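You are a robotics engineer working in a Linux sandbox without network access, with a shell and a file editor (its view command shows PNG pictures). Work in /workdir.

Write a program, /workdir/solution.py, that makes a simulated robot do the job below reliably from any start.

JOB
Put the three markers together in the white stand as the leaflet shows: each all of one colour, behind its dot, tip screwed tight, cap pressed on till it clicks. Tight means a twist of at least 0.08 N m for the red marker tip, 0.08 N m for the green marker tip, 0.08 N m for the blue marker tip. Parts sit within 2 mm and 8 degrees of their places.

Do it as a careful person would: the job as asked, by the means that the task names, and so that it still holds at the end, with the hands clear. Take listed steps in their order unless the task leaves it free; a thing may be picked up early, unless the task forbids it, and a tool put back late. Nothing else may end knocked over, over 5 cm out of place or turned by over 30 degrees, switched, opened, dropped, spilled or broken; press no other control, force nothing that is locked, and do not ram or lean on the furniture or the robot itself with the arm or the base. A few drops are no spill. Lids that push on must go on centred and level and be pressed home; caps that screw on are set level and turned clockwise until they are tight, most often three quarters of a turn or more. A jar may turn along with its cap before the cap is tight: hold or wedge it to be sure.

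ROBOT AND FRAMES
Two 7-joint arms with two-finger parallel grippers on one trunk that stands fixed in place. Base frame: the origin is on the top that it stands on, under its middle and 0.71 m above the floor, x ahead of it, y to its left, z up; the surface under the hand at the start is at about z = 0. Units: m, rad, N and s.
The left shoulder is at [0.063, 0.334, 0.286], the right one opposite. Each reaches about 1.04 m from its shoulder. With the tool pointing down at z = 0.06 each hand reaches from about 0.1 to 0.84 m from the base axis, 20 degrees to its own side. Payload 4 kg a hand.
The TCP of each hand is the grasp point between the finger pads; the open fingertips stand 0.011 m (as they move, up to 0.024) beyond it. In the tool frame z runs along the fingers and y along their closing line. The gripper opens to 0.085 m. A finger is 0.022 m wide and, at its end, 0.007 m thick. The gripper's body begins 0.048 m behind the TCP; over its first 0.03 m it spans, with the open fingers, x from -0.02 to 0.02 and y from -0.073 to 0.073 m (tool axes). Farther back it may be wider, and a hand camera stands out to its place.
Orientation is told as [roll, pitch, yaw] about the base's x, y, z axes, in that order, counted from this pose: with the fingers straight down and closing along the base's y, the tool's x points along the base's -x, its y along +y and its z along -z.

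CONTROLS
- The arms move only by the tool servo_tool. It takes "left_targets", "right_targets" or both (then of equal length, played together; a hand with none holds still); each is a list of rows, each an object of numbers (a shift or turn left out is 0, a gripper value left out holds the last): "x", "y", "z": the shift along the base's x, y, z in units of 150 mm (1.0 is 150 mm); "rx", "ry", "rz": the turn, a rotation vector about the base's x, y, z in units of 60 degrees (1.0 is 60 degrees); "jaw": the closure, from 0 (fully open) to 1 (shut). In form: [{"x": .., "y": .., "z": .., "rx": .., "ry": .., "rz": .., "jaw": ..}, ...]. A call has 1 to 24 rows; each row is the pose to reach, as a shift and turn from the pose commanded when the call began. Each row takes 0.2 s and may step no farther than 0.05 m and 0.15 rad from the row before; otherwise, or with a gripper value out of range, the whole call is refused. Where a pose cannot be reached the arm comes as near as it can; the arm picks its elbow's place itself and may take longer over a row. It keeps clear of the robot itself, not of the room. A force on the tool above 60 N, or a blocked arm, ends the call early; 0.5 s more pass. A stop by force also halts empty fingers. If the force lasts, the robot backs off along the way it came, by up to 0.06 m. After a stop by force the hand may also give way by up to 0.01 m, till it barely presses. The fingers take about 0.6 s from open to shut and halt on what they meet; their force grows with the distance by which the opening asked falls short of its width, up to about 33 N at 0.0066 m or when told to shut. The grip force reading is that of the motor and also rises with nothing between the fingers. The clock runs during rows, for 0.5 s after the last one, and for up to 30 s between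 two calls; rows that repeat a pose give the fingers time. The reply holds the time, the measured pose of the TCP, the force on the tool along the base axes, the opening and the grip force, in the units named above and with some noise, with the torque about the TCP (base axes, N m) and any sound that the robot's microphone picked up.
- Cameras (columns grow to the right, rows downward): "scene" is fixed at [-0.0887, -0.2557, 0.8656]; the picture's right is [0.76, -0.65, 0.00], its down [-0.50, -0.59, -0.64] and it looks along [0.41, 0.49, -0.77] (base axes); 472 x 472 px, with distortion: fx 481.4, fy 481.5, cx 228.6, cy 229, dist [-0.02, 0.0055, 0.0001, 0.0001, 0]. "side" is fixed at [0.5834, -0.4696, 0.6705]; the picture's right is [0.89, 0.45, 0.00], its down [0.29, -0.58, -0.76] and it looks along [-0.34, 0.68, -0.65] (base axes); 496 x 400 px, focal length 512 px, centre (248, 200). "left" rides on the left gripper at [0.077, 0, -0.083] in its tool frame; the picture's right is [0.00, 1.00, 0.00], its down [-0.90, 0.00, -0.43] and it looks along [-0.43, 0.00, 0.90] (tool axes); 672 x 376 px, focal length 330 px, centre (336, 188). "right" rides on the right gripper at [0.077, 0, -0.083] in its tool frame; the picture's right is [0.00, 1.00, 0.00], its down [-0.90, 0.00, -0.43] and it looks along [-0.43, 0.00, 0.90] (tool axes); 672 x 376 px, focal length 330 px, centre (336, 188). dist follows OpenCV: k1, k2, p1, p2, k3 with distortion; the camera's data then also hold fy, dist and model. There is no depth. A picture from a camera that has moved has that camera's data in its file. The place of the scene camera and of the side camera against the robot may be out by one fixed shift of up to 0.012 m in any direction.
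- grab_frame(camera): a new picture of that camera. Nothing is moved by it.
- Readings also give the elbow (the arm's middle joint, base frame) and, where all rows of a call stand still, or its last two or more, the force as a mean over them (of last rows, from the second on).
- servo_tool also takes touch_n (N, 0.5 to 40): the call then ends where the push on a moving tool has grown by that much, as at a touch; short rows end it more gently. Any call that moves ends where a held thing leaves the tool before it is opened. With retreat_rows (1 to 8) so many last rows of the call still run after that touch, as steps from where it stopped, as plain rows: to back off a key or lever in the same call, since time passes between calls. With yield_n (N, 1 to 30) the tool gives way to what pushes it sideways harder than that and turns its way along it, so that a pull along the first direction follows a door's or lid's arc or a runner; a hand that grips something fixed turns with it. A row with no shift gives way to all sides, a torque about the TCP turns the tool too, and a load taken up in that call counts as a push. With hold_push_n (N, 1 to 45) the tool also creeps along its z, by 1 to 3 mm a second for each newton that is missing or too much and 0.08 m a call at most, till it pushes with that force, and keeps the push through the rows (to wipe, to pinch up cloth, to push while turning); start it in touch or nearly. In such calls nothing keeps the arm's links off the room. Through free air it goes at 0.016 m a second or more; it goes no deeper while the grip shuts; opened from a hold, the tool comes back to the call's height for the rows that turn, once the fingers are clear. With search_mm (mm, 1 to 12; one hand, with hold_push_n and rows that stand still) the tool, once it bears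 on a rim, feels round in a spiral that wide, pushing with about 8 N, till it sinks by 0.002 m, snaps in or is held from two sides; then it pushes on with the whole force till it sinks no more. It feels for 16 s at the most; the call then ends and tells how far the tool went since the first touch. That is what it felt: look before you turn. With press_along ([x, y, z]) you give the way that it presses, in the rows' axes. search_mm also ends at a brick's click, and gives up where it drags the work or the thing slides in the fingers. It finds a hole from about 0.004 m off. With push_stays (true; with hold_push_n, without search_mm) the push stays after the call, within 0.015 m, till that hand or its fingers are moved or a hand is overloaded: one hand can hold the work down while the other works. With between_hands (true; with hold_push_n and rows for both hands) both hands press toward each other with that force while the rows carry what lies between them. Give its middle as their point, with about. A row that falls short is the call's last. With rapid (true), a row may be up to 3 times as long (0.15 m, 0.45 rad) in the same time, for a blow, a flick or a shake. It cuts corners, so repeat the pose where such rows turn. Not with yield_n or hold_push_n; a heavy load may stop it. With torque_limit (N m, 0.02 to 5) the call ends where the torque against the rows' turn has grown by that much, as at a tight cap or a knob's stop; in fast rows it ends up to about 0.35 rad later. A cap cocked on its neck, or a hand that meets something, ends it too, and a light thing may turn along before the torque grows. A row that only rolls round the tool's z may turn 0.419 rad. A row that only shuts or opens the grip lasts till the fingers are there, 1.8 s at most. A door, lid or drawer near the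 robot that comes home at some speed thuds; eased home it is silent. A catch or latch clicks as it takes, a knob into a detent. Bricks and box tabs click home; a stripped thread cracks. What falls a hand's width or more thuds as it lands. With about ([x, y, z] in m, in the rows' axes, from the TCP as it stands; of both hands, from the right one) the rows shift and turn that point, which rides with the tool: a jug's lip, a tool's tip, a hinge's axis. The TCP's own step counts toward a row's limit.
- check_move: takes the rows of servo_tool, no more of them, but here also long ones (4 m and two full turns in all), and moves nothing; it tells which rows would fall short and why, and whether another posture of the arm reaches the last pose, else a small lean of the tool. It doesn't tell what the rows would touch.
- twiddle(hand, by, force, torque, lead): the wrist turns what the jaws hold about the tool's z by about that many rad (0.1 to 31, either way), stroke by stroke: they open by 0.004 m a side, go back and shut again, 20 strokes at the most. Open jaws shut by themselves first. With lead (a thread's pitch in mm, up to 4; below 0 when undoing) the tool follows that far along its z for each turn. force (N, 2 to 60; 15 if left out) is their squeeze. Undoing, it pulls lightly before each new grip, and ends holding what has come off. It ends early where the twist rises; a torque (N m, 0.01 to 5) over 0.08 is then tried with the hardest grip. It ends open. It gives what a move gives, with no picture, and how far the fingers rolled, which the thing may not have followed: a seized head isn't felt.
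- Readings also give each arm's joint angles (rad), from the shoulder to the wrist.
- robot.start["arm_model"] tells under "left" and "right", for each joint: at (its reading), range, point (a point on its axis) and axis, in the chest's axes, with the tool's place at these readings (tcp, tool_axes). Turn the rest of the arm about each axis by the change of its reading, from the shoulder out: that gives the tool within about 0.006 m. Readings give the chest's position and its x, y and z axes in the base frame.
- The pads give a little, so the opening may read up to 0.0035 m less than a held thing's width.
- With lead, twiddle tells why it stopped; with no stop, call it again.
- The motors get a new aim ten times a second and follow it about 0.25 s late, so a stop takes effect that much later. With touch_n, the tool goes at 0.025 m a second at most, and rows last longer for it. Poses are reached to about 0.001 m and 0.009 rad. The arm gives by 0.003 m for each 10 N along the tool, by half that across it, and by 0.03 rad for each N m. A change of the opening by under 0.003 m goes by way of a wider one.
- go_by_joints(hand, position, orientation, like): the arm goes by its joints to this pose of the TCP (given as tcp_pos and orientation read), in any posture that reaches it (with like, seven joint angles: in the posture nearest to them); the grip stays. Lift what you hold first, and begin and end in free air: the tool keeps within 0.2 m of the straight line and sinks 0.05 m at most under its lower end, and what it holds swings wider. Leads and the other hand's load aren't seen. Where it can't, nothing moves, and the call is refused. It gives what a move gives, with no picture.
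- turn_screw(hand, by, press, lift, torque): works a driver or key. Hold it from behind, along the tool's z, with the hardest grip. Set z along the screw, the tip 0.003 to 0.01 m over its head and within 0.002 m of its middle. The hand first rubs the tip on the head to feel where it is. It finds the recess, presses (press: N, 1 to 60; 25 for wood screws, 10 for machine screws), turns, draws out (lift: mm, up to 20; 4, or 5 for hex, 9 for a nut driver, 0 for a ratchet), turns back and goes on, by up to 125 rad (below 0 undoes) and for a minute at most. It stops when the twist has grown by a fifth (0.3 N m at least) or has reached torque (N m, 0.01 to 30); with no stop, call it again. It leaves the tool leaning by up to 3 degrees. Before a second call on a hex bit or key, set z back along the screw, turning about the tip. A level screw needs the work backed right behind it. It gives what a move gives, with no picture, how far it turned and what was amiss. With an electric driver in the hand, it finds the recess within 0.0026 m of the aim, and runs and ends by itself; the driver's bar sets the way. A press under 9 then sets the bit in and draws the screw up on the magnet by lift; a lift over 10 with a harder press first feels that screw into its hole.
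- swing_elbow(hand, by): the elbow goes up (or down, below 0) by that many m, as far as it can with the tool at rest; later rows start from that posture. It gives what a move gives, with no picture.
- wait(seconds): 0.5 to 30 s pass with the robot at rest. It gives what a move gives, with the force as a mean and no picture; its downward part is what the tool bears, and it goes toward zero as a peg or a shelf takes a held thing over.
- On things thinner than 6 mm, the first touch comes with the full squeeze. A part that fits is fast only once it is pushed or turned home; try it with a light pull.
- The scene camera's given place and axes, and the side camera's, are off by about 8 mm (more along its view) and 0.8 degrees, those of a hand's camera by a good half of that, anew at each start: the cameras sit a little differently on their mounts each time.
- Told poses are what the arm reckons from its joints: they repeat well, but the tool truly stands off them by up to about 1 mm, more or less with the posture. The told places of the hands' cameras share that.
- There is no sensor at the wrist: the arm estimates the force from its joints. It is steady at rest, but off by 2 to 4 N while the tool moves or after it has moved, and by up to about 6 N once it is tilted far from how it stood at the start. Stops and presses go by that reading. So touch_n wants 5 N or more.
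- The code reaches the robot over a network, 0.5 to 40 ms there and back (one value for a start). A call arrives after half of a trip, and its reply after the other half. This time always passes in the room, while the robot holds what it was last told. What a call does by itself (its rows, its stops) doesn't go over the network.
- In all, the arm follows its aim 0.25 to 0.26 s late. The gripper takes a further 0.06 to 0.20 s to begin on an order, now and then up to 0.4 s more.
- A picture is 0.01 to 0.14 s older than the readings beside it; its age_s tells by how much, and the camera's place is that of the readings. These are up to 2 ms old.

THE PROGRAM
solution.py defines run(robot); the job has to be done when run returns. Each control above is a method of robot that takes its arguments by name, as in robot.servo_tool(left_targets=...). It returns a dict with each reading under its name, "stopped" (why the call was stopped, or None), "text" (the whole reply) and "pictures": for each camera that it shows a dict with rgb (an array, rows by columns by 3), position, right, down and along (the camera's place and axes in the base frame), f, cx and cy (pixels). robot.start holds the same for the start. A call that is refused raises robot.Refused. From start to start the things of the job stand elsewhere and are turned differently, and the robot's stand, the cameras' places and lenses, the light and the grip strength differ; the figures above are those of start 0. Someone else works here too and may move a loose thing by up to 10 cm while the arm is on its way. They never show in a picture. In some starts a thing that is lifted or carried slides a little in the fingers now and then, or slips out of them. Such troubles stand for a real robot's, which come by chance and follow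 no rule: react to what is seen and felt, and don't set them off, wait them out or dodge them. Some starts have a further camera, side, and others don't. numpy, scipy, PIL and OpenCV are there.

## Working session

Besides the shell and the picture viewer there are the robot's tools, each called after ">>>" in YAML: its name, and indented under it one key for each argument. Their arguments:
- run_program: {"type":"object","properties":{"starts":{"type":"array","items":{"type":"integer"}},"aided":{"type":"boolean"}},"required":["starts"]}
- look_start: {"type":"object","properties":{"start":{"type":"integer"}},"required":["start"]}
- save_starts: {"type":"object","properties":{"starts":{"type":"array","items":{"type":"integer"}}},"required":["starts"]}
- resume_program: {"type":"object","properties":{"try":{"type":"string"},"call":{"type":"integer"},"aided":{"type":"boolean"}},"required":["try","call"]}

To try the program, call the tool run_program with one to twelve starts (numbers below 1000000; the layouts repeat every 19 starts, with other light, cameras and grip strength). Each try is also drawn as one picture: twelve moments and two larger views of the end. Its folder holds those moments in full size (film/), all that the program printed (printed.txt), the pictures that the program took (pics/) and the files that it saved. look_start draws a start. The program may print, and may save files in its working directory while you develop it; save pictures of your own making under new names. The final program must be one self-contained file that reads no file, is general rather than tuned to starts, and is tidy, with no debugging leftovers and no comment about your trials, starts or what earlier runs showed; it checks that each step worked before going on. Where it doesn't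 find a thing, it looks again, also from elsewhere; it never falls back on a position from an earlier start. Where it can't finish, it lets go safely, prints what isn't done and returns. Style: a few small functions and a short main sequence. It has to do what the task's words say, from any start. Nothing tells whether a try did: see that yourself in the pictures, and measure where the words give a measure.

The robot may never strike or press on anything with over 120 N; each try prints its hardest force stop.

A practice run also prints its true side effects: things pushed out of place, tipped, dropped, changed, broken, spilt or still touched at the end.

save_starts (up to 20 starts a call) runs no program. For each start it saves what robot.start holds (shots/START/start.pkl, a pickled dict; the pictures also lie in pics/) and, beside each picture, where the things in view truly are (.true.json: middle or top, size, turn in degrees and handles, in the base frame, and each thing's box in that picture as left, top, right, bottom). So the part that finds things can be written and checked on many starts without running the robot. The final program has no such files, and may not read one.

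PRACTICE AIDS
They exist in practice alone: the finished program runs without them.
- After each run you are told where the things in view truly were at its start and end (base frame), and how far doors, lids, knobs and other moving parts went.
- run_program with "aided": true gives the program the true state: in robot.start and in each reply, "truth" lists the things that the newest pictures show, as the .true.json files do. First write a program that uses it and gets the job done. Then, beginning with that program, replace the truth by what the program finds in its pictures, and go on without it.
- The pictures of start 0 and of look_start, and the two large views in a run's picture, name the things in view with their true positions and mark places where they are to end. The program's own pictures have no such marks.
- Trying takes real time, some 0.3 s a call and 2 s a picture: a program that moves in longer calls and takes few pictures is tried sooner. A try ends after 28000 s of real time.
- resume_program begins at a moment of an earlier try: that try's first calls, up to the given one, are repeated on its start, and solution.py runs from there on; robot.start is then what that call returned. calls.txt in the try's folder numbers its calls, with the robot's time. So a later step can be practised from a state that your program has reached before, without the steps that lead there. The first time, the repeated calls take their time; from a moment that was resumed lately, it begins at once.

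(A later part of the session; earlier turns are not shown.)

View /workdir/tmp/chk.png

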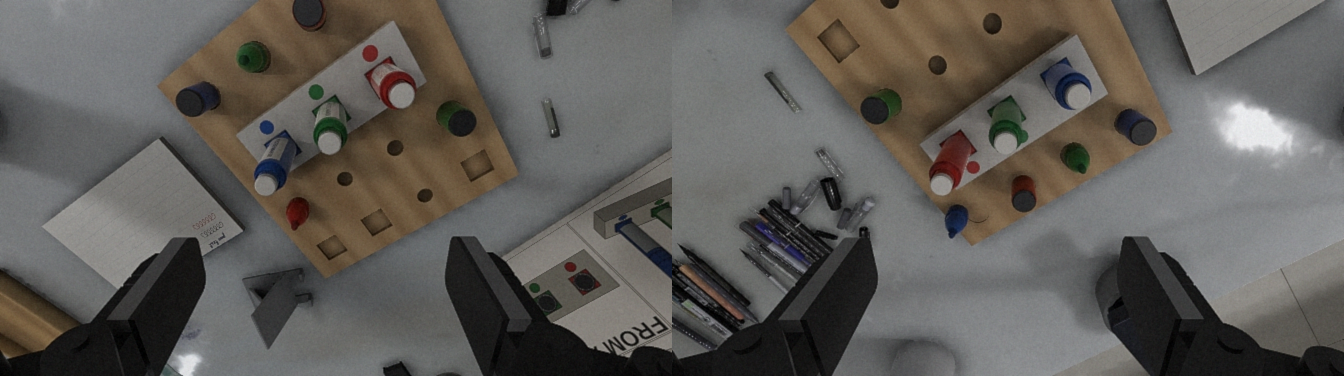

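>>> run_program:
  starts: [324,325,326,327,328,329,330,331,332,333,334,335]

```text
start 324: the program ran to its end; ended at 782 s after 432 calls; force stops 0; side effects: none; picture: runs/022_start324/film.png
truly, at the start (base frame, m): marker stand middle [0.293, -0.012, 0.029], turned -93.0 degrees; red marker barrel middle [0.464, 0.228, 0.013], turned -105.0 degrees; red ink cartridge middle [0.373, 0.015, 0.049], turned -93.0 degrees; green marker barrel middle [0.516, 0.099, 0.049], turned 159.0 degrees; green ink cartridge middle [0.44, 0.011, 0.049], turned -93.0 degrees; blue marker barrel middle [0.294, 0.162, 0.049], turned -54.0 degrees; blue ink cartridge middle [0.369, -0.049, 0.049], turned -93.0 degrees; red marker tip middle [0.365, -0.113, 0.038], turned -93.0 degrees; red marker cap middle [0.221, 0.024, 0.035], turned -93.0 degrees; green marker tip middle [0.217, -0.04, 0.038], turned -93.0 degrees; green marker cap middle [0.376, 0.079, 0.035], turned -93.0 degrees; blue marker tip middle [0.237, 0.107, 0.04], turned -179.0 degrees; blue marker cap middle [0.213, -0.104, 0.035], turned -93.0 degrees; olive gel pen cap middle [0.45, 0.164, 0.004], turned 81.0 degrees; frosted gel pen cap middle [0.369, 0.187, 0.004], turned -102.0 degrees; thick marker cap middle [0.342, 0.212, 0.007], turned -125.0 degrees
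truly, at the end (base frame, m): marker stand middle [0.293, -0.012, 0.029], turned -93.0 degrees; red marker barrel middle [0.302, 0.045, 0.073], turned -94.0 degrees; red ink cartridge middle [0.302, 0.045, 0.088], turned -75.0 degrees; green marker barrel middle [0.298, -0.013, 0.073], turned -93.0 degrees; green ink cartridge middle [0.298, -0.013, 0.088], turned -80.0 degrees; blue marker barrel middle [0.295, -0.07, 0.073], turned -93.0 degrees; blue ink cartridge middle [0.295, -0.071, 0.088], turned -88.0 degrees; red marker tip middle [0.302, 0.045, 0.136], turned 123.0 degrees; red marker cap middle [0.302, 0.045, 0.149], turned -53.0 degrees; green marker tip middle [0.298, -0.013, 0.136], turned 118.0 degrees; green marker cap middle [0.298, -0.013, 0.149], turned 147.0 degrees; blue marker tip middle [0.295, -0.07, 0.136], turned 27.0 degrees; blue marker cap middle [0.295, -0.07, 0.149], turned -18.0 degrees; pen holder middle [0.477, 0.575, 0.051], turned -84.0 degrees; thick black marker middle [0.332, 0.503, 0.008], turned -97.0 degrees; olive gel pen middle [0.333, 0.529, 0.004], turned -94.0 degrees
All three markers are put together.

start 325: the program ran to its end; ended at 803 s after 444 calls; force stops 0; side effects: none; picture: runs/022_start325/film.png
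truly, at the start (base frame, m): marker stand middle [0.299, 0.01, 0.029], turned -90.0 degrees; red marker barrel middle [0.336, -0.149, 0.049], turned -177.0 degrees; red ink cartridge middle [0.377, 0.042, 0.049], turned -90.0 degrees; green marker barrel middle [0.515, 0.16, 0.049], turned 32.0 degrees; green ink cartridge middle [0.445, 0.042, 0.049], turned -90.0 degrees; blue marker barrel middle [0.446, -0.086, 0.059], turned 91.0 degrees; blue ink cartridge middle [0.377, -0.022, 0.049], turned -90.0 degrees; red marker tip middle [0.364, -0.104, 0.04], turned -100.0 degrees; red marker cap middle [0.225, 0.042, 0.035], turned -90.0 degrees; green marker tip middle [0.225, -0.022, 0.038], turned -90.0 degrees; green marker cap middle [0.377, 0.106, 0.035], turned -90.0 degrees; blue marker tip middle [0.225, 0.106, 0.038], turned -90.0 degrees; blue marker cap middle [0.225, -0.086, 0.035], turned -90.0 degrees; phone stand middle [0.452, -0.223, 0.037], turned -114.0 degrees; olive gel pen cap middle [0.45, 0.164, 0.004], turned 81.0 degrees; frosted gel pen cap middle [0.369, 0.187, 0.004], turned -102.0 degrees
truly, at the end (base frame, m): marker stand middle [0.299, 0.01, 0.029], turned -90.0 degrees; red marker barrel middle [0.305, 0.068, 0.073], turned -90.0 degrees; red ink cartridge middle [0.305, 0.068, 0.088], turned -109.0 degrees; green marker barrel middle [0.305, 0.01, 0.073], turned -89.0 degrees; green ink cartridge middle [0.305, 0.009, 0.088], turned -109.0 degrees; blue marker barrel middle [0.305, -0.048, 0.073], turned -90.0 degrees; blue ink cartridge middle [0.304, -0.047, 0.088], turned -95.0 degrees; red marker tip middle [0.305, 0.068, 0.136], turned 120.0 degrees; red marker cap middle [0.305, 0.068, 0.149], turned -120.0 degrees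; green marker tip middle [0.305, 0.01, 0.136], turned 111.0 degrees; green marker cap middle [0.305, 0.01, 0.149], turned -120.0 degrees; blue marker tip middle [0.305, -0.048, 0.136], turned 71.0 degrees; blue marker cap middle [0.305, -0.048, 0.149], turned -74.0 degrees; pen holder middle [0.477, 0.576, 0.051], turned -83.0 degrees; thick black marker middle [0.332, 0.503, 0.008], turned -97.0 degrees; grey rollerball pen middle [0.334, 0.565, 0.005], turned -92.0 degrees
the left hand did not get there: stopped in row 13 (left hand): the held thing left the tool; the commanded pose is now the measured one
All three markers are put together.

start 326: the program ran to its end; ended at 841 s after 466 calls; force stops 0; side effects: none; picture: runs/022_start326/film.png
truly, at the start (base frame, m): marker stand middle [0.299, 0.01, 0.029], turned -90.0 degrees; red marker barrel middle [0.204, -0.107, 0.029], turned -165.0 degrees; red ink cartridge middle [0.377, 0.042, 0.049], turned -90.0 degrees; green marker barrel middle [0.502, 0.148, 0.049], turned -173.0 degrees; green ink cartridge middle [0.445, 0.042, 0.049], turned -90.0 degrees; blue marker barrel middle [0.221, 0.164, 0.049], turned 59.0 degrees; blue ink cartridge middle [0.377, -0.022, 0.049], turned -90.0 degrees; red marker tip middle [0.377, -0.086, 0.038], turned -90.0 degrees; red marker cap middle [0.218, 0.043, 0.036], turned -90.0 degrees; green marker tip middle [0.225, -0.022, 0.038], turned -90.0 degrees; green marker cap middle [0.377, 0.106, 0.035], turned -90.0 degrees; blue marker tip middle [0.225, 0.106, 0.038], turned -90.0 degrees; blue marker cap middle [0.235, -0.062, 0.029], turned -15.0 degrees; phone stand middle [0.452, -0.223, 0.037], turned -114.0 degrees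; marker work board middle [0.335, 0.01, 0.008], turned -90.0 degrees; thick marker cap middle [0.342, 0.213, 0.007], turned -125.0 degrees
truly, at the end (base frame, m): marker stand middle [0.299, 0.01, 0.029], turned -90.0 degrees; red marker barrel middle [0.305, 0.068, 0.073], turned -90.0 degrees; red ink cartridge middle [0.305, 0.068, 0.088], turned -76.0 degrees; green marker barrel middle [0.305, 0.01, 0.073], turned -90.0 degrees; green ink cartridge middle [0.305, 0.01, 0.088], turned -74.0 degrees; blue marker barrel middle [0.305, -0.048, 0.073], turned -90.0 degrees; blue ink cartridge middle [0.305, -0.047, 0.088], turned -91.0 degrees; red marker tip middle [0.305, 0.068, 0.136], turned 129.0 degrees; red marker cap middle [0.305, 0.068, 0.149], turned -61.0 degrees; green marker tip middle [0.305, 0.01, 0.136], turned 43.0 degrees; green marker cap middle [0.305, 0.01, 0.149], turned -118.0 degrees; blue marker tip middle [0.305, -0.048, 0.136], turned 91.0 degrees; blue marker cap middle [0.305, -0.048, 0.149], turned -165.0 degrees; pen holder middle [0.477, 0.576, 0.051], turned -83.0 degrees; thick black marker middle [0.332, 0.503, 0.008], turned -97.0 degrees; wooden pen tray middle [0.285, -0.55, 0.012], turned 0.0 degrees
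All three markers are put together.

start 327: the program ran to its end; ended at 999 s after 579 calls; force stops 1, the hardest at 67 N; side effects: none; picture: runs/022_start327/film.png
truly, at the start (base frame, m): marker stand middle [0.299, 0.11, 0.029], turned -90.0 degrees; red marker barrel middle [0.515, 0.092, 0.049], turned 92.0 degrees; red ink cartridge middle [0.377, 0.142, 0.049], turned -90.0 degrees; green marker barrel middle [0.227, -0.045, 0.049], turned 61.0 degrees; green ink cartridge middle [0.445, 0.142, 0.049], turned -90.0 degrees; blue marker barrel middle [0.348, -0.043, 0.049], turned -4.0 degrees; blue ink cartridge middle [0.377, 0.078, 0.049], turned -90.0 degrees; red marker tip middle [0.396, 0.026, 0.04], turned -88.0 degrees; red marker cap middle [0.225, 0.142, 0.035], turned -90.0 degrees; green marker tip middle [0.222, 0.097, 0.04], turned -115.0 degrees; green marker cap middle [0.391, 0.221, 0.037], turned 134.0 degrees; blue marker tip middle [0.225, 0.206, 0.038], turned -90.0 degrees; blue marker cap middle [0.225, 0.014, 0.035], turned -90.0 degrees; phone stand middle [0.452, -0.123, 0.037], turned -114.0 degrees; marker leaflet middle [0.683, 0.27, 0.133], turned -92.0 degrees; olive gel pen cap middle [0.45, 0.264, 0.004], turned 81.0 degrees
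truly, at the end (base frame, m): marker stand middle [0.299, 0.11, 0.029], turned -90.0 degrees; red marker barrel middle [0.305, 0.168, 0.073], turned -92.0 degrees; red ink cartridge middle [0.305, 0.168, 0.088], turned -98.0 degrees; green marker barrel middle [0.552, -0.272, 0.049], turned -156.0 degrees; green ink cartridge middle [0.552, -0.272, 0.064], turned -172.0 degrees; blue marker barrel middle [0.304, 0.052, 0.073], turned -90.0 degrees; blue ink cartridge middle [0.304, 0.053, 0.088], turned -98.0 degrees; red marker tip middle [0.305, 0.168, 0.136], turned 103.0 degrees; red marker cap middle [0.305, 0.168, 0.149], turned -90.0 degrees; green marker tip middle [0.552, -0.272, 0.112], turned 45.0 degrees; green marker cap middle [0.391, 0.221, 0.037], turned 134.0 degrees; blue marker tip middle [0.304, 0.052, 0.136], turned 111.0 degrees; blue marker cap middle [0.304, 0.052, 0.149], turned -88.0 degrees; black sign pen middle [0.357, 0.539, 0.005], turned -99.0 degrees; grey twin-tip pen middle [0.337, 0.556, 0.004], turned -100.0 degrees; peach gel pen middle [0.346, 0.565, 0.005], turned -99.0 degrees
the green tip did not go in
the right hand did not get there: stopped in row 2 (right hand): the force on the tool passed its limit at 67 N (the readings are from after the stop); the commanded pose is now the measured one
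no way was found to move the green tip
the green tip was not found
the green tip was not found
the green tip was not found
Not done: green tip, green cap

start 328: the program ran to its end; ended at 888 s after 486 calls; force stops 0; side effects: none; picture: runs/022_start328/film.png
truly, at the start (base frame, m): marker stand middle [0.287, -0.09, 0.029], turned -94.0 degrees; red marker barrel middle [0.326, -0.236, 0.049], turned 99.0 degrees; red ink cartridge middle [0.377, -0.058, 0.049], turned -90.0 degrees; green marker barrel middle [0.529, -0.053, 0.013], turned 66.0 degrees; green ink cartridge middle [0.445, -0.058, 0.049], turned -90.0 degrees; blue marker barrel middle [0.508, 0.031, 0.013], turned -135.0 degrees; blue ink cartridge middle [0.377, -0.122, 0.049], turned -90.0 degrees; red marker tip middle [0.377, -0.186, 0.038], turned -90.0 degrees; red marker cap middle [0.225, -0.058, 0.035], turned -90.0 degrees; green marker tip middle [0.225, -0.122, 0.038], turned -90.0 degrees; green marker cap middle [0.377, 0.006, 0.035], turned -90.0 degrees; blue marker tip middle [0.225, 0.006, 0.038], turned -90.0 degrees; blue marker cap middle [0.225, -0.186, 0.035], turned -90.0 degrees; marker leaflet middle [0.654, 0.092, 0.133], turned -91.0 degrees; olive gel pen cap middle [0.446, 0.067, 0.004], turned 86.0 degrees; phone stand middle [0.452, -0.323, 0.037], turned -114.0 degrees
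truly, at the end (base frame, m): marker stand middle [0.287, -0.09, 0.029], turned -94.0 degrees; red marker barrel middle [0.297, -0.033, 0.073], turned -95.0 degrees; red ink cartridge middle [0.297, -0.033, 0.088], turned -76.0 degrees; green marker barrel middle [0.292, -0.091, 0.073], turned -94.0 degrees; green ink cartridge middle [0.292, -0.09, 0.088], turned -75.0 degrees; blue marker barrel middle [0.289, -0.149, 0.073], turned -94.0 degrees; blue ink cartridge middle [0.288, -0.149, 0.088], turned -75.0 degrees; red marker tip middle [0.297, -0.033, 0.136], turned -163.0 degrees; red marker cap middle [0.297, -0.033, 0.149], turned -54.0 degrees; green marker tip middle [0.292, -0.091, 0.136], turned 147.0 degrees; green marker cap middle [0.292, -0.091, 0.149], turned -127.0 degrees; blue marker tip middle [0.289, -0.149, 0.136], turned 81.0 degrees; blue marker cap middle [0.289, -0.149, 0.149], turned -33.0 degrees; pen holder middle [0.477, 0.475, 0.051], turned -84.0 degrees; grey rollerball pen middle [0.334, 0.465, 0.005], turned -92.0 degrees; olive gel pen middle [0.333, 0.429, 0.004], turned -94.0 degrees
truly, parts that move: right table drawer slides from 0 (shut) to 280 (open) mm: 0 at the start, 0 to 0 on the way, 0 at the end
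All three markers are put together.

start 329: the program ran to its end; ended at 751 s after 395 calls; force stops 0; side effects: none; picture: runs/022_start329/film.png
truly, at the start (base frame, m): marker stand middle [0.293, 0.002, 0.029], turned -91.0 degrees; red marker barrel middle [0.502, 0.109, 0.049], turned -65.0 degrees; red ink cartridge middle [0.371, 0.032, 0.049], turned -91.0 degrees; green marker barrel middle [0.279, 0.182, 0.049], turned 79.0 degrees; green ink cartridge middle [0.439, 0.03, 0.049], turned -91.0 degrees; blue marker barrel middle [0.328, 0.161, 0.049], turned 23.0 degrees; blue ink cartridge middle [0.37, -0.032, 0.049], turned -91.0 degrees; red marker tip middle [0.369, -0.096, 0.038], turned -91.0 degrees; red marker cap middle [0.21, 0.025, 0.037], turned 114.0 degrees; green marker tip middle [0.218, -0.029, 0.038], turned -91.0 degrees; green marker cap middle [0.373, 0.096, 0.035], turned -91.0 degrees; blue marker tip middle [0.221, 0.099, 0.038], turned -91.0 degrees; blue marker cap middle [0.225, -0.108, 0.037], turned -167.0 degrees; phone stand middle [0.452, -0.223, 0.037], turned -114.0 degrees; olive gel pen cap middle [0.45, 0.164, 0.004], turned 81.0 degrees; marker leaflet middle [0.652, 0.143, 0.133], turned -91.0 degrees
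truly, at the end (base frame, m): marker stand middle [0.293, 0.002, 0.029], turned -91.0 degrees; red marker barrel middle [0.3, 0.06, 0.073], turned -93.0 degrees; red ink cartridge middle [0.3, 0.06, 0.088], turned -113.0 degrees; green marker barrel middle [0.298, 0.001, 0.073], turned -91.0 degrees; green ink cartridge middle [0.298, 0.0, 0.088], turned -112.0 degrees; blue marker barrel middle [0.297, -0.057, 0.073], turned -91.0 degrees; blue ink cartridge middle [0.297, -0.056, 0.088], turned -94.0 degrees; red marker tip middle [0.3, 0.06, 0.136], turned 108.0 degrees; red marker cap middle [0.3, 0.06, 0.149], turned 71.0 degrees; green marker tip middle [0.298, 0.001, 0.136], turned 72.0 degrees; green marker cap middle [0.298, 0.001, 0.149], turned -122.0 degrees; blue marker tip middle [0.297, -0.057, 0.136], turned 74.0 degrees; blue marker cap middle [0.297, -0.057, 0.149], turned -99.0 degrees; pen holder middle [0.477, 0.575, 0.051], turned -84.0 degrees; thick black marker middle [0.332, 0.503, 0.008], turned -97.0 degrees; grey rollerball pen middle [0.334, 0.565, 0.005], turned -92.0 degrees
truly, parts that move: right table drawer slides from 0 (shut) to 280 (open) mm: 0 at the start, 0 to 0 on the way, 0 at the end
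All three markers are put together.

start 330: the program ran to its end; ended at 750 s after 396 calls; force stops 0; side effects: none; picture: runs/022_start330/film.png
truly, at the start (base frame, m): marker stand middle [0.299, 0.01, 0.029], turned -90.0 degrees; red marker barrel middle [0.51, 0.048, 0.049], turned 53.0 degrees; red ink cartridge middle [0.377, 0.042, 0.049], turned -90.0 degrees; green marker barrel middle [0.511, -0.078, 0.049], turned -65.0 degrees; green ink cartridge middle [0.445, 0.042, 0.049], turned -90.0 degrees; blue marker barrel middle [0.514, -0.008, 0.049], turned 59.0 degrees; blue ink cartridge middle [0.377, -0.022, 0.049], turned -90.0 degrees; red marker tip middle [0.377, -0.086, 0.038], turned -90.0 degrees; red marker cap middle [0.209, 0.036, 0.037], turned 1.0 degrees; green marker tip middle [0.225, -0.022, 0.038], turned -90.0 degrees; green marker cap middle [0.377, 0.106, 0.035], turned -90.0 degrees; blue marker tip middle [0.225, 0.106, 0.038], turned -90.0 degrees; blue marker cap middle [0.206, -0.081, 0.037], turned -123.0 degrees; phone stand middle [0.452, -0.223, 0.037], turned -114.0 degrees; flask lid middle [0.767, -0.138, 0.147], turned -90.0 degrees; marker work board middle [0.335, 0.01, 0.008], turned -90.0 degrees
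truly, at the end (base frame, m): marker stand middle [0.299, 0.01, 0.029], turned -90.0 degrees; red marker barrel middle [0.305, 0.068, 0.073], turned -90.0 degrees; red ink cartridge middle [0.306, 0.068, 0.088], turned -87.0 degrees; green marker barrel middle [0.305, 0.01, 0.073], turned -90.0 degrees; green ink cartridge middle [0.305, 0.009, 0.088], turned -107.0 degrees; blue marker barrel middle [0.305, -0.049, 0.073], turned -90.0 degrees; blue ink cartridge middle [0.305, -0.049, 0.088], turned -101.0 degrees; red marker tip middle [0.305, 0.068, 0.136], turned 107.0 degrees; red marker cap middle [0.305, 0.068, 0.149], turned -5.0 degrees; green marker tip middle [0.305, 0.01, 0.136], turned 81.0 degrees; green marker cap middle [0.305, 0.01, 0.149], turned -123.0 degrees; blue marker tip middle [0.305, -0.049, 0.136], turned 91.0 degrees; blue marker cap middle [0.305, -0.049, 0.149], turned -116.0 degrees; pen holder middle [0.477, 0.575, 0.051], turned -84.0 degrees; thick black marker middle [0.332, 0.503, 0.008], turned -97.0 degrees; grey rollerball pen middle [0.334, 0.565, 0.005], turned -92.0 degrees
All three markers are put together.

start 331: the program ran to its end; ended at 794 s after 424 calls; force stops 0; side effects: none; picture: runs/022_start331/film.png
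truly, at the start (base frame, m): marker stand middle [0.299, 0.11, 0.029], turned -90.0 degrees; red marker barrel middle [0.298, -0.071, 0.049], turned -149.0 degrees; red ink cartridge middle [0.377, 0.142, 0.049], turned -90.0 degrees; green marker barrel middle [0.505, 0.006, 0.049], turned 143.0 degrees; green ink cartridge middle [0.445, 0.142, 0.049], turned -90.0 degrees; blue marker barrel middle [0.512, 0.095, 0.049], turned -94.0 degrees; blue ink cartridge middle [0.377, 0.078, 0.049], turned -90.0 degrees; red marker tip middle [0.377, 0.014, 0.038], turned -90.0 degrees; red marker cap middle [0.214, 0.155, 0.037], turned -144.0 degrees; green marker tip middle [0.225, 0.078, 0.038], turned -90.0 degrees; green marker cap middle [0.361, 0.213, 0.029], turned -102.0 degrees; blue marker tip middle [0.216, 0.206, 0.04], turned -121.0 degrees; blue marker cap middle [0.225, 0.014, 0.035], turned -90.0 degrees; olive gel pen cap middle [0.45, 0.264, 0.004], turned 81.0 degrees; marker leaflet middle [0.658, 0.249, 0.133], turned -90.0 degrees; frosted gel pen cap middle [0.369, 0.287, 0.004], turned -102.0 degrees
truly, at the end (base frame, m): marker stand middle [0.299, 0.11, 0.029], turned -90.0 degrees; red marker barrel middle [0.305, 0.168, 0.073], turned -90.0 degrees; red ink cartridge middle [0.304, 0.168, 0.088], turned -93.0 degrees; green marker barrel middle [0.305, 0.11, 0.073], turned -90.0 degrees; green ink cartridge middle [0.305, 0.11, 0.088], turned -111.0 degrees; blue marker barrel middle [0.304, 0.052, 0.073], turned -90.0 degrees; blue ink cartridge middle [0.305, 0.052, 0.088], turned -101.0 degrees; red marker tip middle [0.305, 0.168, 0.136], turned 121.0 degrees; red marker cap middle [0.305, 0.168, 0.149], turned -160.0 degrees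; green marker tip middle [0.305, 0.11, 0.136], turned 58.0 degrees; green marker cap middle [0.305, 0.11, 0.149], turned 31.0 degrees; blue marker tip middle [0.304, 0.052, 0.136], turned 65.0 degrees; blue marker cap middle [0.304, 0.052, 0.149], turned -120.0 degrees; black sign pen middle [0.357, 0.539, 0.005], turned -99.0 degrees; grey twin-tip pen middle [0.337, 0.556, 0.004], turned -100.0 degrees; peach gel pen middle [0.346, 0.565, 0.005], turned -99.0 degrees
truly, parts that move: right table drawer slides from 0 (shut) to 280 (open) mm: 0 at the start, 0 to 0 on the way, 0 at the end
All three markers are put together.

start 332: the program ran to its end; ended at 807 s after 425 calls; force stops 0; side effects: none; picture: runs/022_start332/film.png
truly, at the start (base frame, m): marker stand middle [0.3, -0.038, 0.029], turned 91.0 degrees; red marker barrel middle [0.518, 0.064, 0.049], turned 107.0 degrees; red ink cartridge middle [0.379, 0.011, 0.049], turned -90.0 degrees; green marker barrel middle [0.333, 0.168, 0.049], turned 159.0 degrees; green ink cartridge middle [0.447, 0.012, 0.049], turned -90.0 degrees; blue marker barrel middle [0.446, 0.232, 0.013], turned -2.0 degrees; blue ink cartridge middle [0.38, -0.053, 0.049], turned -90.0 degrees; red marker tip middle [0.38, -0.117, 0.038], turned -90.0 degrees; red marker cap middle [0.227, 0.011, 0.035], turned -90.0 degrees; green marker tip middle [0.21, -0.067, 0.04], turned -178.0 degrees; green marker cap middle [0.379, 0.075, 0.035], turned -90.0 degrees; blue marker tip middle [0.227, 0.075, 0.038], turned -90.0 degrees; blue marker cap middle [0.228, -0.117, 0.035], turned -90.0 degrees; olive gel pen cap middle [0.45, 0.164, 0.004], turned 81.0 degrees; marker leaflet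 middle [0.659, 0.124, 0.133], turned -93.0 degrees; frosted gel pen cap middle [0.369, 0.187, 0.004], turned -102.0 degrees
truly, at the end (base frame, m): marker stand middle [0.3, -0.038, 0.029], turned 91.0 degrees; red marker barrel middle [0.295, -0.096, 0.073], turned 90.0 degrees; red ink cartridge middle [0.295, -0.096, 0.088], turned -101.0 degrees; green marker barrel middle [0.294, -0.038, 0.073], turned 91.0 degrees; green ink cartridge middle [0.294, -0.038, 0.088], turned -118.0 degrees; blue marker barrel middle [0.292, 0.02, 0.073], turned 90.0 degrees; blue ink cartridge middle [0.292, 0.019, 0.088], turned -93.0 degrees; red marker tip middle [0.295, -0.096, 0.136], turned 95.0 degrees; red marker cap middle [0.295, -0.096, 0.149], turned -168.0 degrees; green marker tip middle [0.294, -0.038, 0.136], turned -65.0 degrees; green marker cap middle [0.294, -0.038, 0.149], turned -91.0 degrees; blue marker tip middle [0.292, 0.02, 0.136], turned 39.0 degrees; blue marker cap middle [0.292, 0.02, 0.149], turned -26.0 degrees; pen holder middle [0.477, 0.575, 0.051], turned -84.0 degrees; thick black marker middle [0.332, 0.503, 0.008], turned -97.0 degrees; grey rollerball pen middle [0.334, 0.565, 0.005], turned -92.0 degrees
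All three markers are put together.

start 333: the program ran to its end; ended at 1036 s after 583 calls; force stops 2, the hardest at 65 N; side effects: none; picture: runs/022_start333/film.png
truly, at the start (base frame, m): marker stand middle [0.299, -0.09, 0.029], turned -90.0 degrees; red marker barrel middle [0.286, 0.073, 0.049], turned -75.0 degrees; red ink cartridge middle [0.377, -0.058, 0.049], turned -90.0 degrees; green marker barrel middle [0.377, -0.265, 0.049], turned 54.0 degrees; green ink cartridge middle [0.445, -0.058, 0.049], turned -90.0 degrees; blue marker barrel middle [0.43, -0.237, 0.049], turned -103.0 degrees; blue ink cartridge middle [0.377, -0.122, 0.049], turned -90.0 degrees; red marker tip middle [0.377, -0.186, 0.038], turned -90.0 degrees; red marker cap middle [0.215, -0.069, 0.037], turned 34.0 degrees; green marker tip middle [0.225, -0.122, 0.038], turned -90.0 degrees; green marker cap middle [0.377, 0.006, 0.035], turned -90.0 degrees; blue marker tip middle [0.225, 0.006, 0.038], turned -90.0 degrees; blue marker cap middle [0.225, -0.186, 0.035], turned -90.0 degrees; wooden pen tray middle [0.285, -0.65, 0.012], turned 0.0 degrees; wiping cloth middle [0.525, -0.67, 0.001], its own corners [[0.426, -0.562, 0.001], [0.415, -0.755, 0.003], [0.611, -0.769, 0.004], [0.623, -0.575, 0.003]], 100% lying open; scribble pad middle [0.275, -0.385, 0.005], turned -94.0 degrees
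truly, at the end (base frame, m): marker stand middle [0.299, -0.09, 0.029], turned -90.0 degrees; red marker barrel middle [0.305, -0.032, 0.073], turned -90.0 degrees; red ink cartridge middle [0.305, -0.032, 0.088], turned -81.0 degrees; green marker barrel middle [0.305, -0.09, 0.073], turned -90.0 degrees; green ink cartridge middle [0.304, -0.09, 0.088], turned -71.0 degrees; blue marker barrel middle [0.445, 0.189, 0.049], turned 3.0 degrees; blue ink cartridge middle [0.445, 0.189, 0.064], turned 11.0 degrees; red marker tip middle [0.305, -0.032, 0.136], turned 126.0 degrees; red marker cap middle [0.305, -0.032, 0.149], turned 59.0 degrees; green marker tip middle [0.305, -0.09, 0.136], turned 52.0 degrees; green marker cap middle [0.305, -0.09, 0.149], turned -113.0 degrees; blue marker tip middle [0.445, 0.189, 0.112], turned 157.0 degrees; blue marker cap middle [0.225, -0.186, 0.035], turned -90.0 degrees; pen holder middle [0.477, 0.475, 0.051], turned -84.0 degrees; grey rollerball pen middle [0.334, 0.465, 0.005], turned -92.0 degrees; olive gel pen middle [0.333, 0.429, 0.004], turned -94.0 degrees
the blue tip did not go in
the left hand did not get there: stopped in row 2 (left hand): the force on the tool passed its limit at 65 N (the readings are from after the stop); the commanded pose is now the measured one
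the left hand did not get there: stopped in row 2 (left hand): the force on the tool passed its limit at 61 N (the readings are from after the stop); the commanded pose is now the measured one
the blue tip was not found
the blue tip was not found
the blue tip was not found
Not done: blue tip, blue cap

start 334: the program ran to its end; ended at 773 s after 400 calls; force stops 0; side effects: none; picture: runs/022_start334/film.png
truly, at the start (base frame, m): marker stand middle [0.249, 0.01, 0.029], turned -90.0 degrees; red marker barrel middle [0.395, 0.224, 0.049], turned -115.0 degrees; red ink cartridge middle [0.327, 0.042, 0.049], turned -90.0 degrees; green marker barrel middle [0.223, 0.18, 0.049], turned 88.0 degrees; green ink cartridge middle [0.395, 0.042, 0.049], turned -90.0 degrees; blue marker barrel middle [0.15, -0.14, 0.049], turned 20.0 degrees; blue ink cartridge middle [0.327, -0.022, 0.049], turned -90.0 degrees; red marker tip middle [0.338, -0.079, 0.04], turned -172.0 degrees; red marker cap middle [0.175, 0.042, 0.035], turned -90.0 degrees; green marker tip middle [0.175, -0.022, 0.038], turned -90.0 degrees; green marker cap middle [0.327, 0.106, 0.035], turned -90.0 degrees; blue marker tip middle [0.175, 0.106, 0.038], turned -90.0 degrees; blue marker cap middle [0.175, -0.086, 0.035], turned -90.0 degrees; marker leaflet middle [0.6, 0.147, 0.133], turned -84.0 degrees; olive gel pen cap middle [0.4, 0.164, 0.004], turned 81.0 degrees; frosted gel pen cap middle [0.363, 0.209, 0.004], turned -92.0 degrees
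truly, at the end (base frame, m): marker stand middle [0.249, 0.01, 0.029], turned -90.0 degrees; red marker barrel middle [0.255, 0.068, 0.073], turned -89.0 degrees; red ink cartridge middle [0.256, 0.068, 0.088], turned -97.0 degrees; green marker barrel middle [0.255, 0.01, 0.073], turned -90.0 degrees; green ink cartridge middle [0.255, 0.01, 0.088], turned -110.0 degrees; blue marker barrel middle [0.255, -0.048, 0.073], turned -91.0 degrees; blue ink cartridge middle [0.255, -0.048, 0.088], turned -107.0 degrees; red marker tip middle [0.255, 0.068, 0.136], turned 32.0 degrees; red marker cap middle [0.255, 0.068, 0.149], turned -107.0 degrees; green marker tip middle [0.255, 0.01, 0.136], turned 76.0 degrees; green marker cap middle [0.255, 0.01, 0.149], turned -119.0 degrees; blue marker tip middle [0.255, -0.048, 0.136], turned 79.0 degrees; blue marker cap middle [0.255, -0.048, 0.149], turned -78.0 degrees; pen holder middle [0.427, 0.575, 0.051], turned -84.0 degrees; aqua click pen middle [0.35, 0.506, 0.005], turned -104.0 degrees; thick black marker middle [0.282, 0.503, 0.008], turned -97.0 degrees
truly, parts that move: right table drawer slides from 0 (shut) to 280 (open) mm: 0 at the start, 0 to 0 on the way, 0 at the end
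All three markers are put together.

start 335: the program ran to its end; ended at 839 s after 447 calls; force stops 0; side effects: none; picture: runs/022_start335/film.png
truly, at the start (base frame, m): marker stand middle [0.249, 0.11, 0.029], turned -90.0 degrees; red marker barrel middle [0.459, -0.026, 0.049], turned -67.0 degrees; red ink cartridge middle [0.327, 0.142, 0.049], turned -90.0 degrees; green marker barrel middle [0.401, 0.294, 0.049], turned -112.0 degrees; green ink cartridge middle [0.395, 0.142, 0.049], turned -90.0 degrees; blue marker barrel middle [0.336, 0.348, 0.013], turned -94.0 degrees; blue ink cartridge middle [0.327, 0.078, 0.049], turned -90.0 degrees; red marker tip middle [0.319, -0.001, 0.04], turned -129.0 degrees; red marker cap middle [0.17, 0.123, 0.037], turned 137.0 degrees; green marker tip middle [0.175, 0.078, 0.038], turned -90.0 degrees; green marker cap middle [0.316, 0.199, 0.037], turned 5.0 degrees; blue marker tip middle [0.175, 0.206, 0.038], turned -90.0 degrees; blue marker cap middle [0.175, 0.014, 0.035], turned -90.0 degrees; long grey twin marker cap middle [0.313, 0.427, 0.012], turned -88.0 degrees; charcoal pencil guard middle [0.319, 0.443, 0.004], turned -88.0 degrees; long red twin marker cap middle [0.312, 0.434, 0.005], turned -88.0 degrees
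truly, at the end (base frame, m): marker stand middle [0.249, 0.11, 0.029], turned -90.0 degrees; red marker barrel middle [0.255, 0.168, 0.073], turned -90.0 degrees; red ink cartridge middle [0.255, 0.167, 0.088], turned -75.0 degrees; green marker barrel middle [0.255, 0.11, 0.073], turned -92.0 degrees; green ink cartridge middle [0.255, 0.109, 0.088], turned -109.0 degrees; blue marker barrel middle [0.255, 0.052, 0.073], turned -89.0 degrees; blue ink cartridge middle [0.255, 0.051, 0.088], turned -106.0 degrees; red marker tip middle [0.255, 0.168, 0.136], turned 85.0 degrees; red marker cap middle [0.255, 0.168, 0.149], turned 138.0 degrees; green marker tip middle [0.255, 0.11, 0.136], turned 95.0 degrees; green marker cap middle [0.255, 0.11, 0.149], turned -30.0 degrees; blue marker tip middle [0.255, 0.052, 0.136], turned 71.0 degrees; blue marker cap middle [0.255, 0.052, 0.149], turned -33.0 degrees; black sign pen middle [0.307, 0.539, 0.005], turned -99.0 degrees; black double marker middle [0.317, 0.572, 0.005], turned -99.0 degrees; pen holder middle [0.427, 0.675, 0.051], turned -84.0 degrees
the hand met something at the blue barrel
All three markers are put together.
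```

```bash
cd /workdir; cat src/s_skills.py
```

```text
# ---------------------------------------------------------------- handling one part

# Above the goal: where a part may first touch, where the hand aims, and up to where it counts as in.
DEPTHS = {"barrel": (0.018, -0.002, 0.009), "cartridge": (0.077, 0.008, 0.03), "tip": (0.021, 0.001, 0.008),
          "cap": (0.034, -0.008, 0.008), "table": (BOARD_TOP, -0.0015, 0.02)}
PUSH = {"barrel": 14, "cartridge": 8, "tip": 8, "cap": 12, "table": 8}
HOVER = 0.042
THREAD_PITCH = 2
THREAD_DEPTH = 0.005
TIGHT_TORQUE = 0.16
STROKE_START = 255 * DEG


def pose_below(scene, hand, part):
    """The pose of a part as a look from just above it has it."""
    views, trial = [hand.look()], part.at(part.pose, part.sunk_to)
    if settle(views, trial, scene.things(part), (4, 4, 0.7, 2, 2, 5)) < 0.3:
        part.lost = True
        raise Trouble(f"the {part} does not show where it was")
    return straightened(trial.pose, 0.7 * part.size) if tilt_of(trial.pose) < 3 * DEG else trial.pose


def come_down(plan, height):
    if plan.hand.lower(height)["stopped"] and plan.hand.pose[2, 3] > height + 0.003:
        plan.part.lost = True
        raise Trouble(f"the hand met something at the {plan.part}")


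def approach(scene, plan):
    """Comes down over the part with two looks at it, and tells whether it lies as the plan has it."""
    hand, part = plan.hand, plan.part
    planned = part.pose @ plan.grip
    travel(scene, hand, shifted(planned, UP * 0.08), opening_for(part))
    part.pose = pose_below(scene, hand, part)
    if not is_near(part.pose @ plan.grip, planned, 0.005, 10):
        return False
    come_down(plan, planned[2, 3] + HOVER)
    return is_near(pose_below(scene, hand, part) @ plan.grip, part.pose @ plan.grip, 0.005, 20)


def pick_up(plan):
    """Grips the part below the hand, checks its width between the fingers and lifts it."""
    hand, part = plan.hand, plan.part
    pick = part.pose @ plan.grip
    hand.go_exactly(shifted(pick, UP * HOVER))
    part.lost = True
    come_down(plan, pick[2, 3])
    hand.grip(0)
    if abs(hand.width - 2 * RADIUS[part.kind]) > 0.005:
        raise Trouble(f"the fingers missed the {part}")
    hand.load, hand.load_in_tool = part, inverse(plan.grip)
    part.lost, part.sunk_to, part.screwed, part.tried_picks = False, -1.0, 0.0, ()
    hand.move(shifted(hand.pose, UP * 0.03), step=0.015)


def check_hold(hand):
    if hand.width < RADIUS[hand.load.kind]:
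        raise Trouble(f"the {hand.load} slipped out of the fingers")


def see_load(scene, hand, views):
    """Finds how the part sits in the fingers, where it may have slid or swung. Tells whether it shows."""
    part, others = hand.load, scene.things(hand.load)
    closing, pads = hand.pose[:3, 1], placed(hand.pose, UP * 0.015)
    best, best_score, doubt = None, 0.3, (1, 0.7, 3, 0.5, 5, 10 if part.kind == "barrel" else 0.1)
    for slide, swing in itertools.product((0, 0.009), (0, -14 * DEG, 14 * DEG)):
        trial = part.at(frame(pads - UP * slide, closing * swing) @ frame(-pads) @ part.pose)
        axes = np.transpose([np.cross(closing, trial.pose[:3, 2]), closing, trial.pose[:3, 2]])
        fit(views, [trial], doubt, others, (14, 8, 5, 3, 2, 2), axes, pads)
        score = likeness(views, trial, others)[0]
        if score > best_score + 0.03:
            best, best_score = trial, score
        if best_score > 0.65:
            break
    if best:
        part.pose, hand.load_in_tool = best.pose, inverse(hand.pose) @ best.pose
    return best is not None


def see_seat(scene, part, views):
    """Finds the stand, and the marker that the part goes on, as this hand's camera has them."""
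    if not follow_stand(scene, views):
        follow_stand(scene, views_around(scene, placed(scene.stand.pose, (-0.1, 0, 0))))
        return False
    if marker := [thing for thing in scene.marker(part.colour) if thing in scene.things()]:
        fit(views, marker, (1.5, 1.5, 0.2, 0.3, 0.3, 0.1), scene.things(*marker), reaches=(5, 3, 2))
    return True


def clicked(reply):
    return "snap" in reply["text"]


def put(scene, plan):
    """Lowers the held part to its goal by touch and lets go. Returns the reply of the last move down."""
    hand, part = plan.hand, plan.part
    job = part.kind if plan.final else "table"
    first_touch, aim, slack = DEPTHS[job]
    for _ in range(4):
        travel(scene, hand, shifted(plan.goal_pose(scene) @ inverse(hand.load_in_tool), UP * (first_touch + 0.07)))
        views = [hand.look()]
        check_hold(hand)
        if not see_load(scene, hand, views) and plan.final:
            raise Trouble(f"the {part} does not show in the fingers")
        if plan.final and not see_seat(scene, part, views):
            continue
        goal = plan.goal_pose(scene)
        tool = goal @ inverse(hand.load_in_tool)
        hand.go_exactly(shifted(tool, UP * (first_touch + 0.005)))
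        reply = hand.lower(tool[2, 3] + aim, PUSH[job])
        check_hold(hand)
        if hand.pose[2, 3] < tool[2, 3] + slack or (job == "cap" and clicked(reply)):
            hand.load, part.pose = None, shifted(goal, UP * (not plan.final) * max(0, hand.pose[2, 3] - tool[2, 3]))
            hand.grip(opening_for(part))
            return reply
        hand.rise(tool[2, 3] + first_touch + 0.02)
    raise Trouble(f"the {part} did not go in")


def tighten(scene, hand, tip):
    """Screws on the tip that the open fingers stand around."""
    spot = scene.seat(tip)[:3, 3] + UP * (GRIP_HEIGHT["tip"] + THREAD_DEPTH)
    hand.go_exactly(tool_pose(spot, hand.bearing(tool_pose(spot)) + STROKE_START))
    for _ in range(4):
        reply = hand.use("twiddle", by=25, force=15, lead=THREAD_PITCH, torque=TIGHT_TORQUE)
        tip.screwed += reply["fingers rolled"]
        if "torque" in (reply["stopped"] or "") and reply["fingers rolled"] < 0.4:
            break
    else:
        raise Trouble(f"the {tip} did not get tight")
    if tip.screwed < 0.7 * THREAD_DEPTH / (THREAD_PITCH * MM) * 2 * np.pi:
        hand.use("twiddle", by=-tip.screwed - 2, force=15, lead=-THREAD_PITCH)
        tip.screwed = 0.0
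        raise Trouble(f"the {tip} jammed on its thread")


def press_home(scene, hand, cap):
    """Presses on a cap with the shut fingertips."""
    top = scene.seat(cap)[:3, 3] + UP * (cap.size + fingertips(0))
    hand.rise(top[2] + 0.015)
    hand.grip(0)
    hand.go_exactly(tool_pose(top + UP * 0.015, tool_yaw(hand.pose)))
    hand.lower(top[2] - 0.015, 25)


def rests_on_seat(scene, part, slack):
    """Whether a part is at its seat, at most so much too high, and a barrel's label is toward its dot."""
    offset = inverse(scene.seat(part)) @ part.pose
    facing = part.kind != "barrel" or offset[0, 0] > 0.9
    return is_upright(offset) and facing and length(offset[:2, 3]) < 0.005 and -0.004 < offset[2, 3] < slack


def fasten(scene, hand, part, has_clicked=False):
    """Finishes a part that rests on its seat, with the hand at it, and takes the hand away."""
    if part.kind == "tip":
        tighten(scene, hand, part)
    elif part.kind == "cap" and not has_clicked:
        press_home(scene, hand, part)
    part.done, part.sunk_to = True, SUNK_TO[part.kind]
    scene.move_stand(scene.stand.pose)
    hand.rise(hand.pose[2, 3] + 0.05)


def slide_free(scene, part, hand, tool, shift):
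    """Slides a lying part, pressed under the fingertips, out of a gap that leaves no room for a grip."""
    travel(scene, hand, shifted(tool, UP * HOVER), RADIUS[part.kind])
    part.pose, part.lost = shifted(part.pose, shift), True
    hand.lower(tool[2, 3] - 0.008)
    if abs(hand.pose[2, 3] - tool[2, 3] + 0.001) > 0.005:
        raise Trouble(f"the fingertips did not land on the {part}")
    hand.move(shifted(hand.pose, shift), step=0.006, hold_push_n=6)
    hand.rise(hand.pose[2, 3] + 0.05)


def move_part(scene, parts, final):
    """Puts one of the parts in its place if that is asked for and can be done, else sets it in the clear."""
    for part in parts:
        if final and rests_on_seat(scene, part, DEPTHS[part.kind][2] + 0.002):
            hand, part.tries = scene.nearest_hand(part.middle), part.tries + 1
            travel(scene, hand, hand.rolled_at((*part.pose[:2, 3], 0.21), 180), opening_for(part))
            return fasten(scene, hand, part)
    plan = best_plan(scene, parts, final)
    plan.part.tries += 1
    plan.part.tried_picks += (plan.part.pose @ plan.grip,)
    if plan.cost > WEDGED_COST and abs(plan.part.pose[2, 2]) < 0.5 and (slide := slide_plan(scene, plan.part)):
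        slide_free(scene, plan.part, *slide)
    elif approach(scene, plan):
        pick_up(plan)
        reply = put(scene, plan)
        if plan.final:
            fasten(scene, plan.hand, plan.part, clicked(reply))
        else:
            plan.hand.rise(plan.hand.pose[2, 3] + 0.05)


def recover(scene):
    """After trouble: sets down in the clear what a hand still holds, and takes the hand up."""
    for hand in scene.hands:
        if not hand.parked:
            hand.note(hand.robot.wait(seconds=0.5))
            if hand.load and hand.width > RADIUS[hand.load.kind]:
                hand.rise(hand.pose[2, 3] + 0.02)
                put(scene, best_plan(scene, [hand.load], final=False))
            let_go(hand)


def let_go(hand):
    """Lowers what the hand holds till it rests, wherever that is, opens the fingers and takes them up."""
    if part := hand.load:
        if hand.width > RADIUS[part.kind]:
            hand.lower(0.02)
        hand.load, part.lost = None, True
    hand.grip(max(hand.width, 0.035))
    hand.rise(0.2)


def inspect(scene, kind):
    """Looks at the markers from two sides, and takes back each new part that is missing or sits amiss."""
    views = views_around(scene, scene.stand.middle, (90, 270))
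    follow_stand(scene, views)
    for colour in COLOURS:
        for part in scene.marker(colour)[-1:]:
            if part.kind == kind:
                part.done = seen_at_seat(scene, views, part) and rests_on_seat(scene, part, 0.003)
    notice_changes(scene, views)
```

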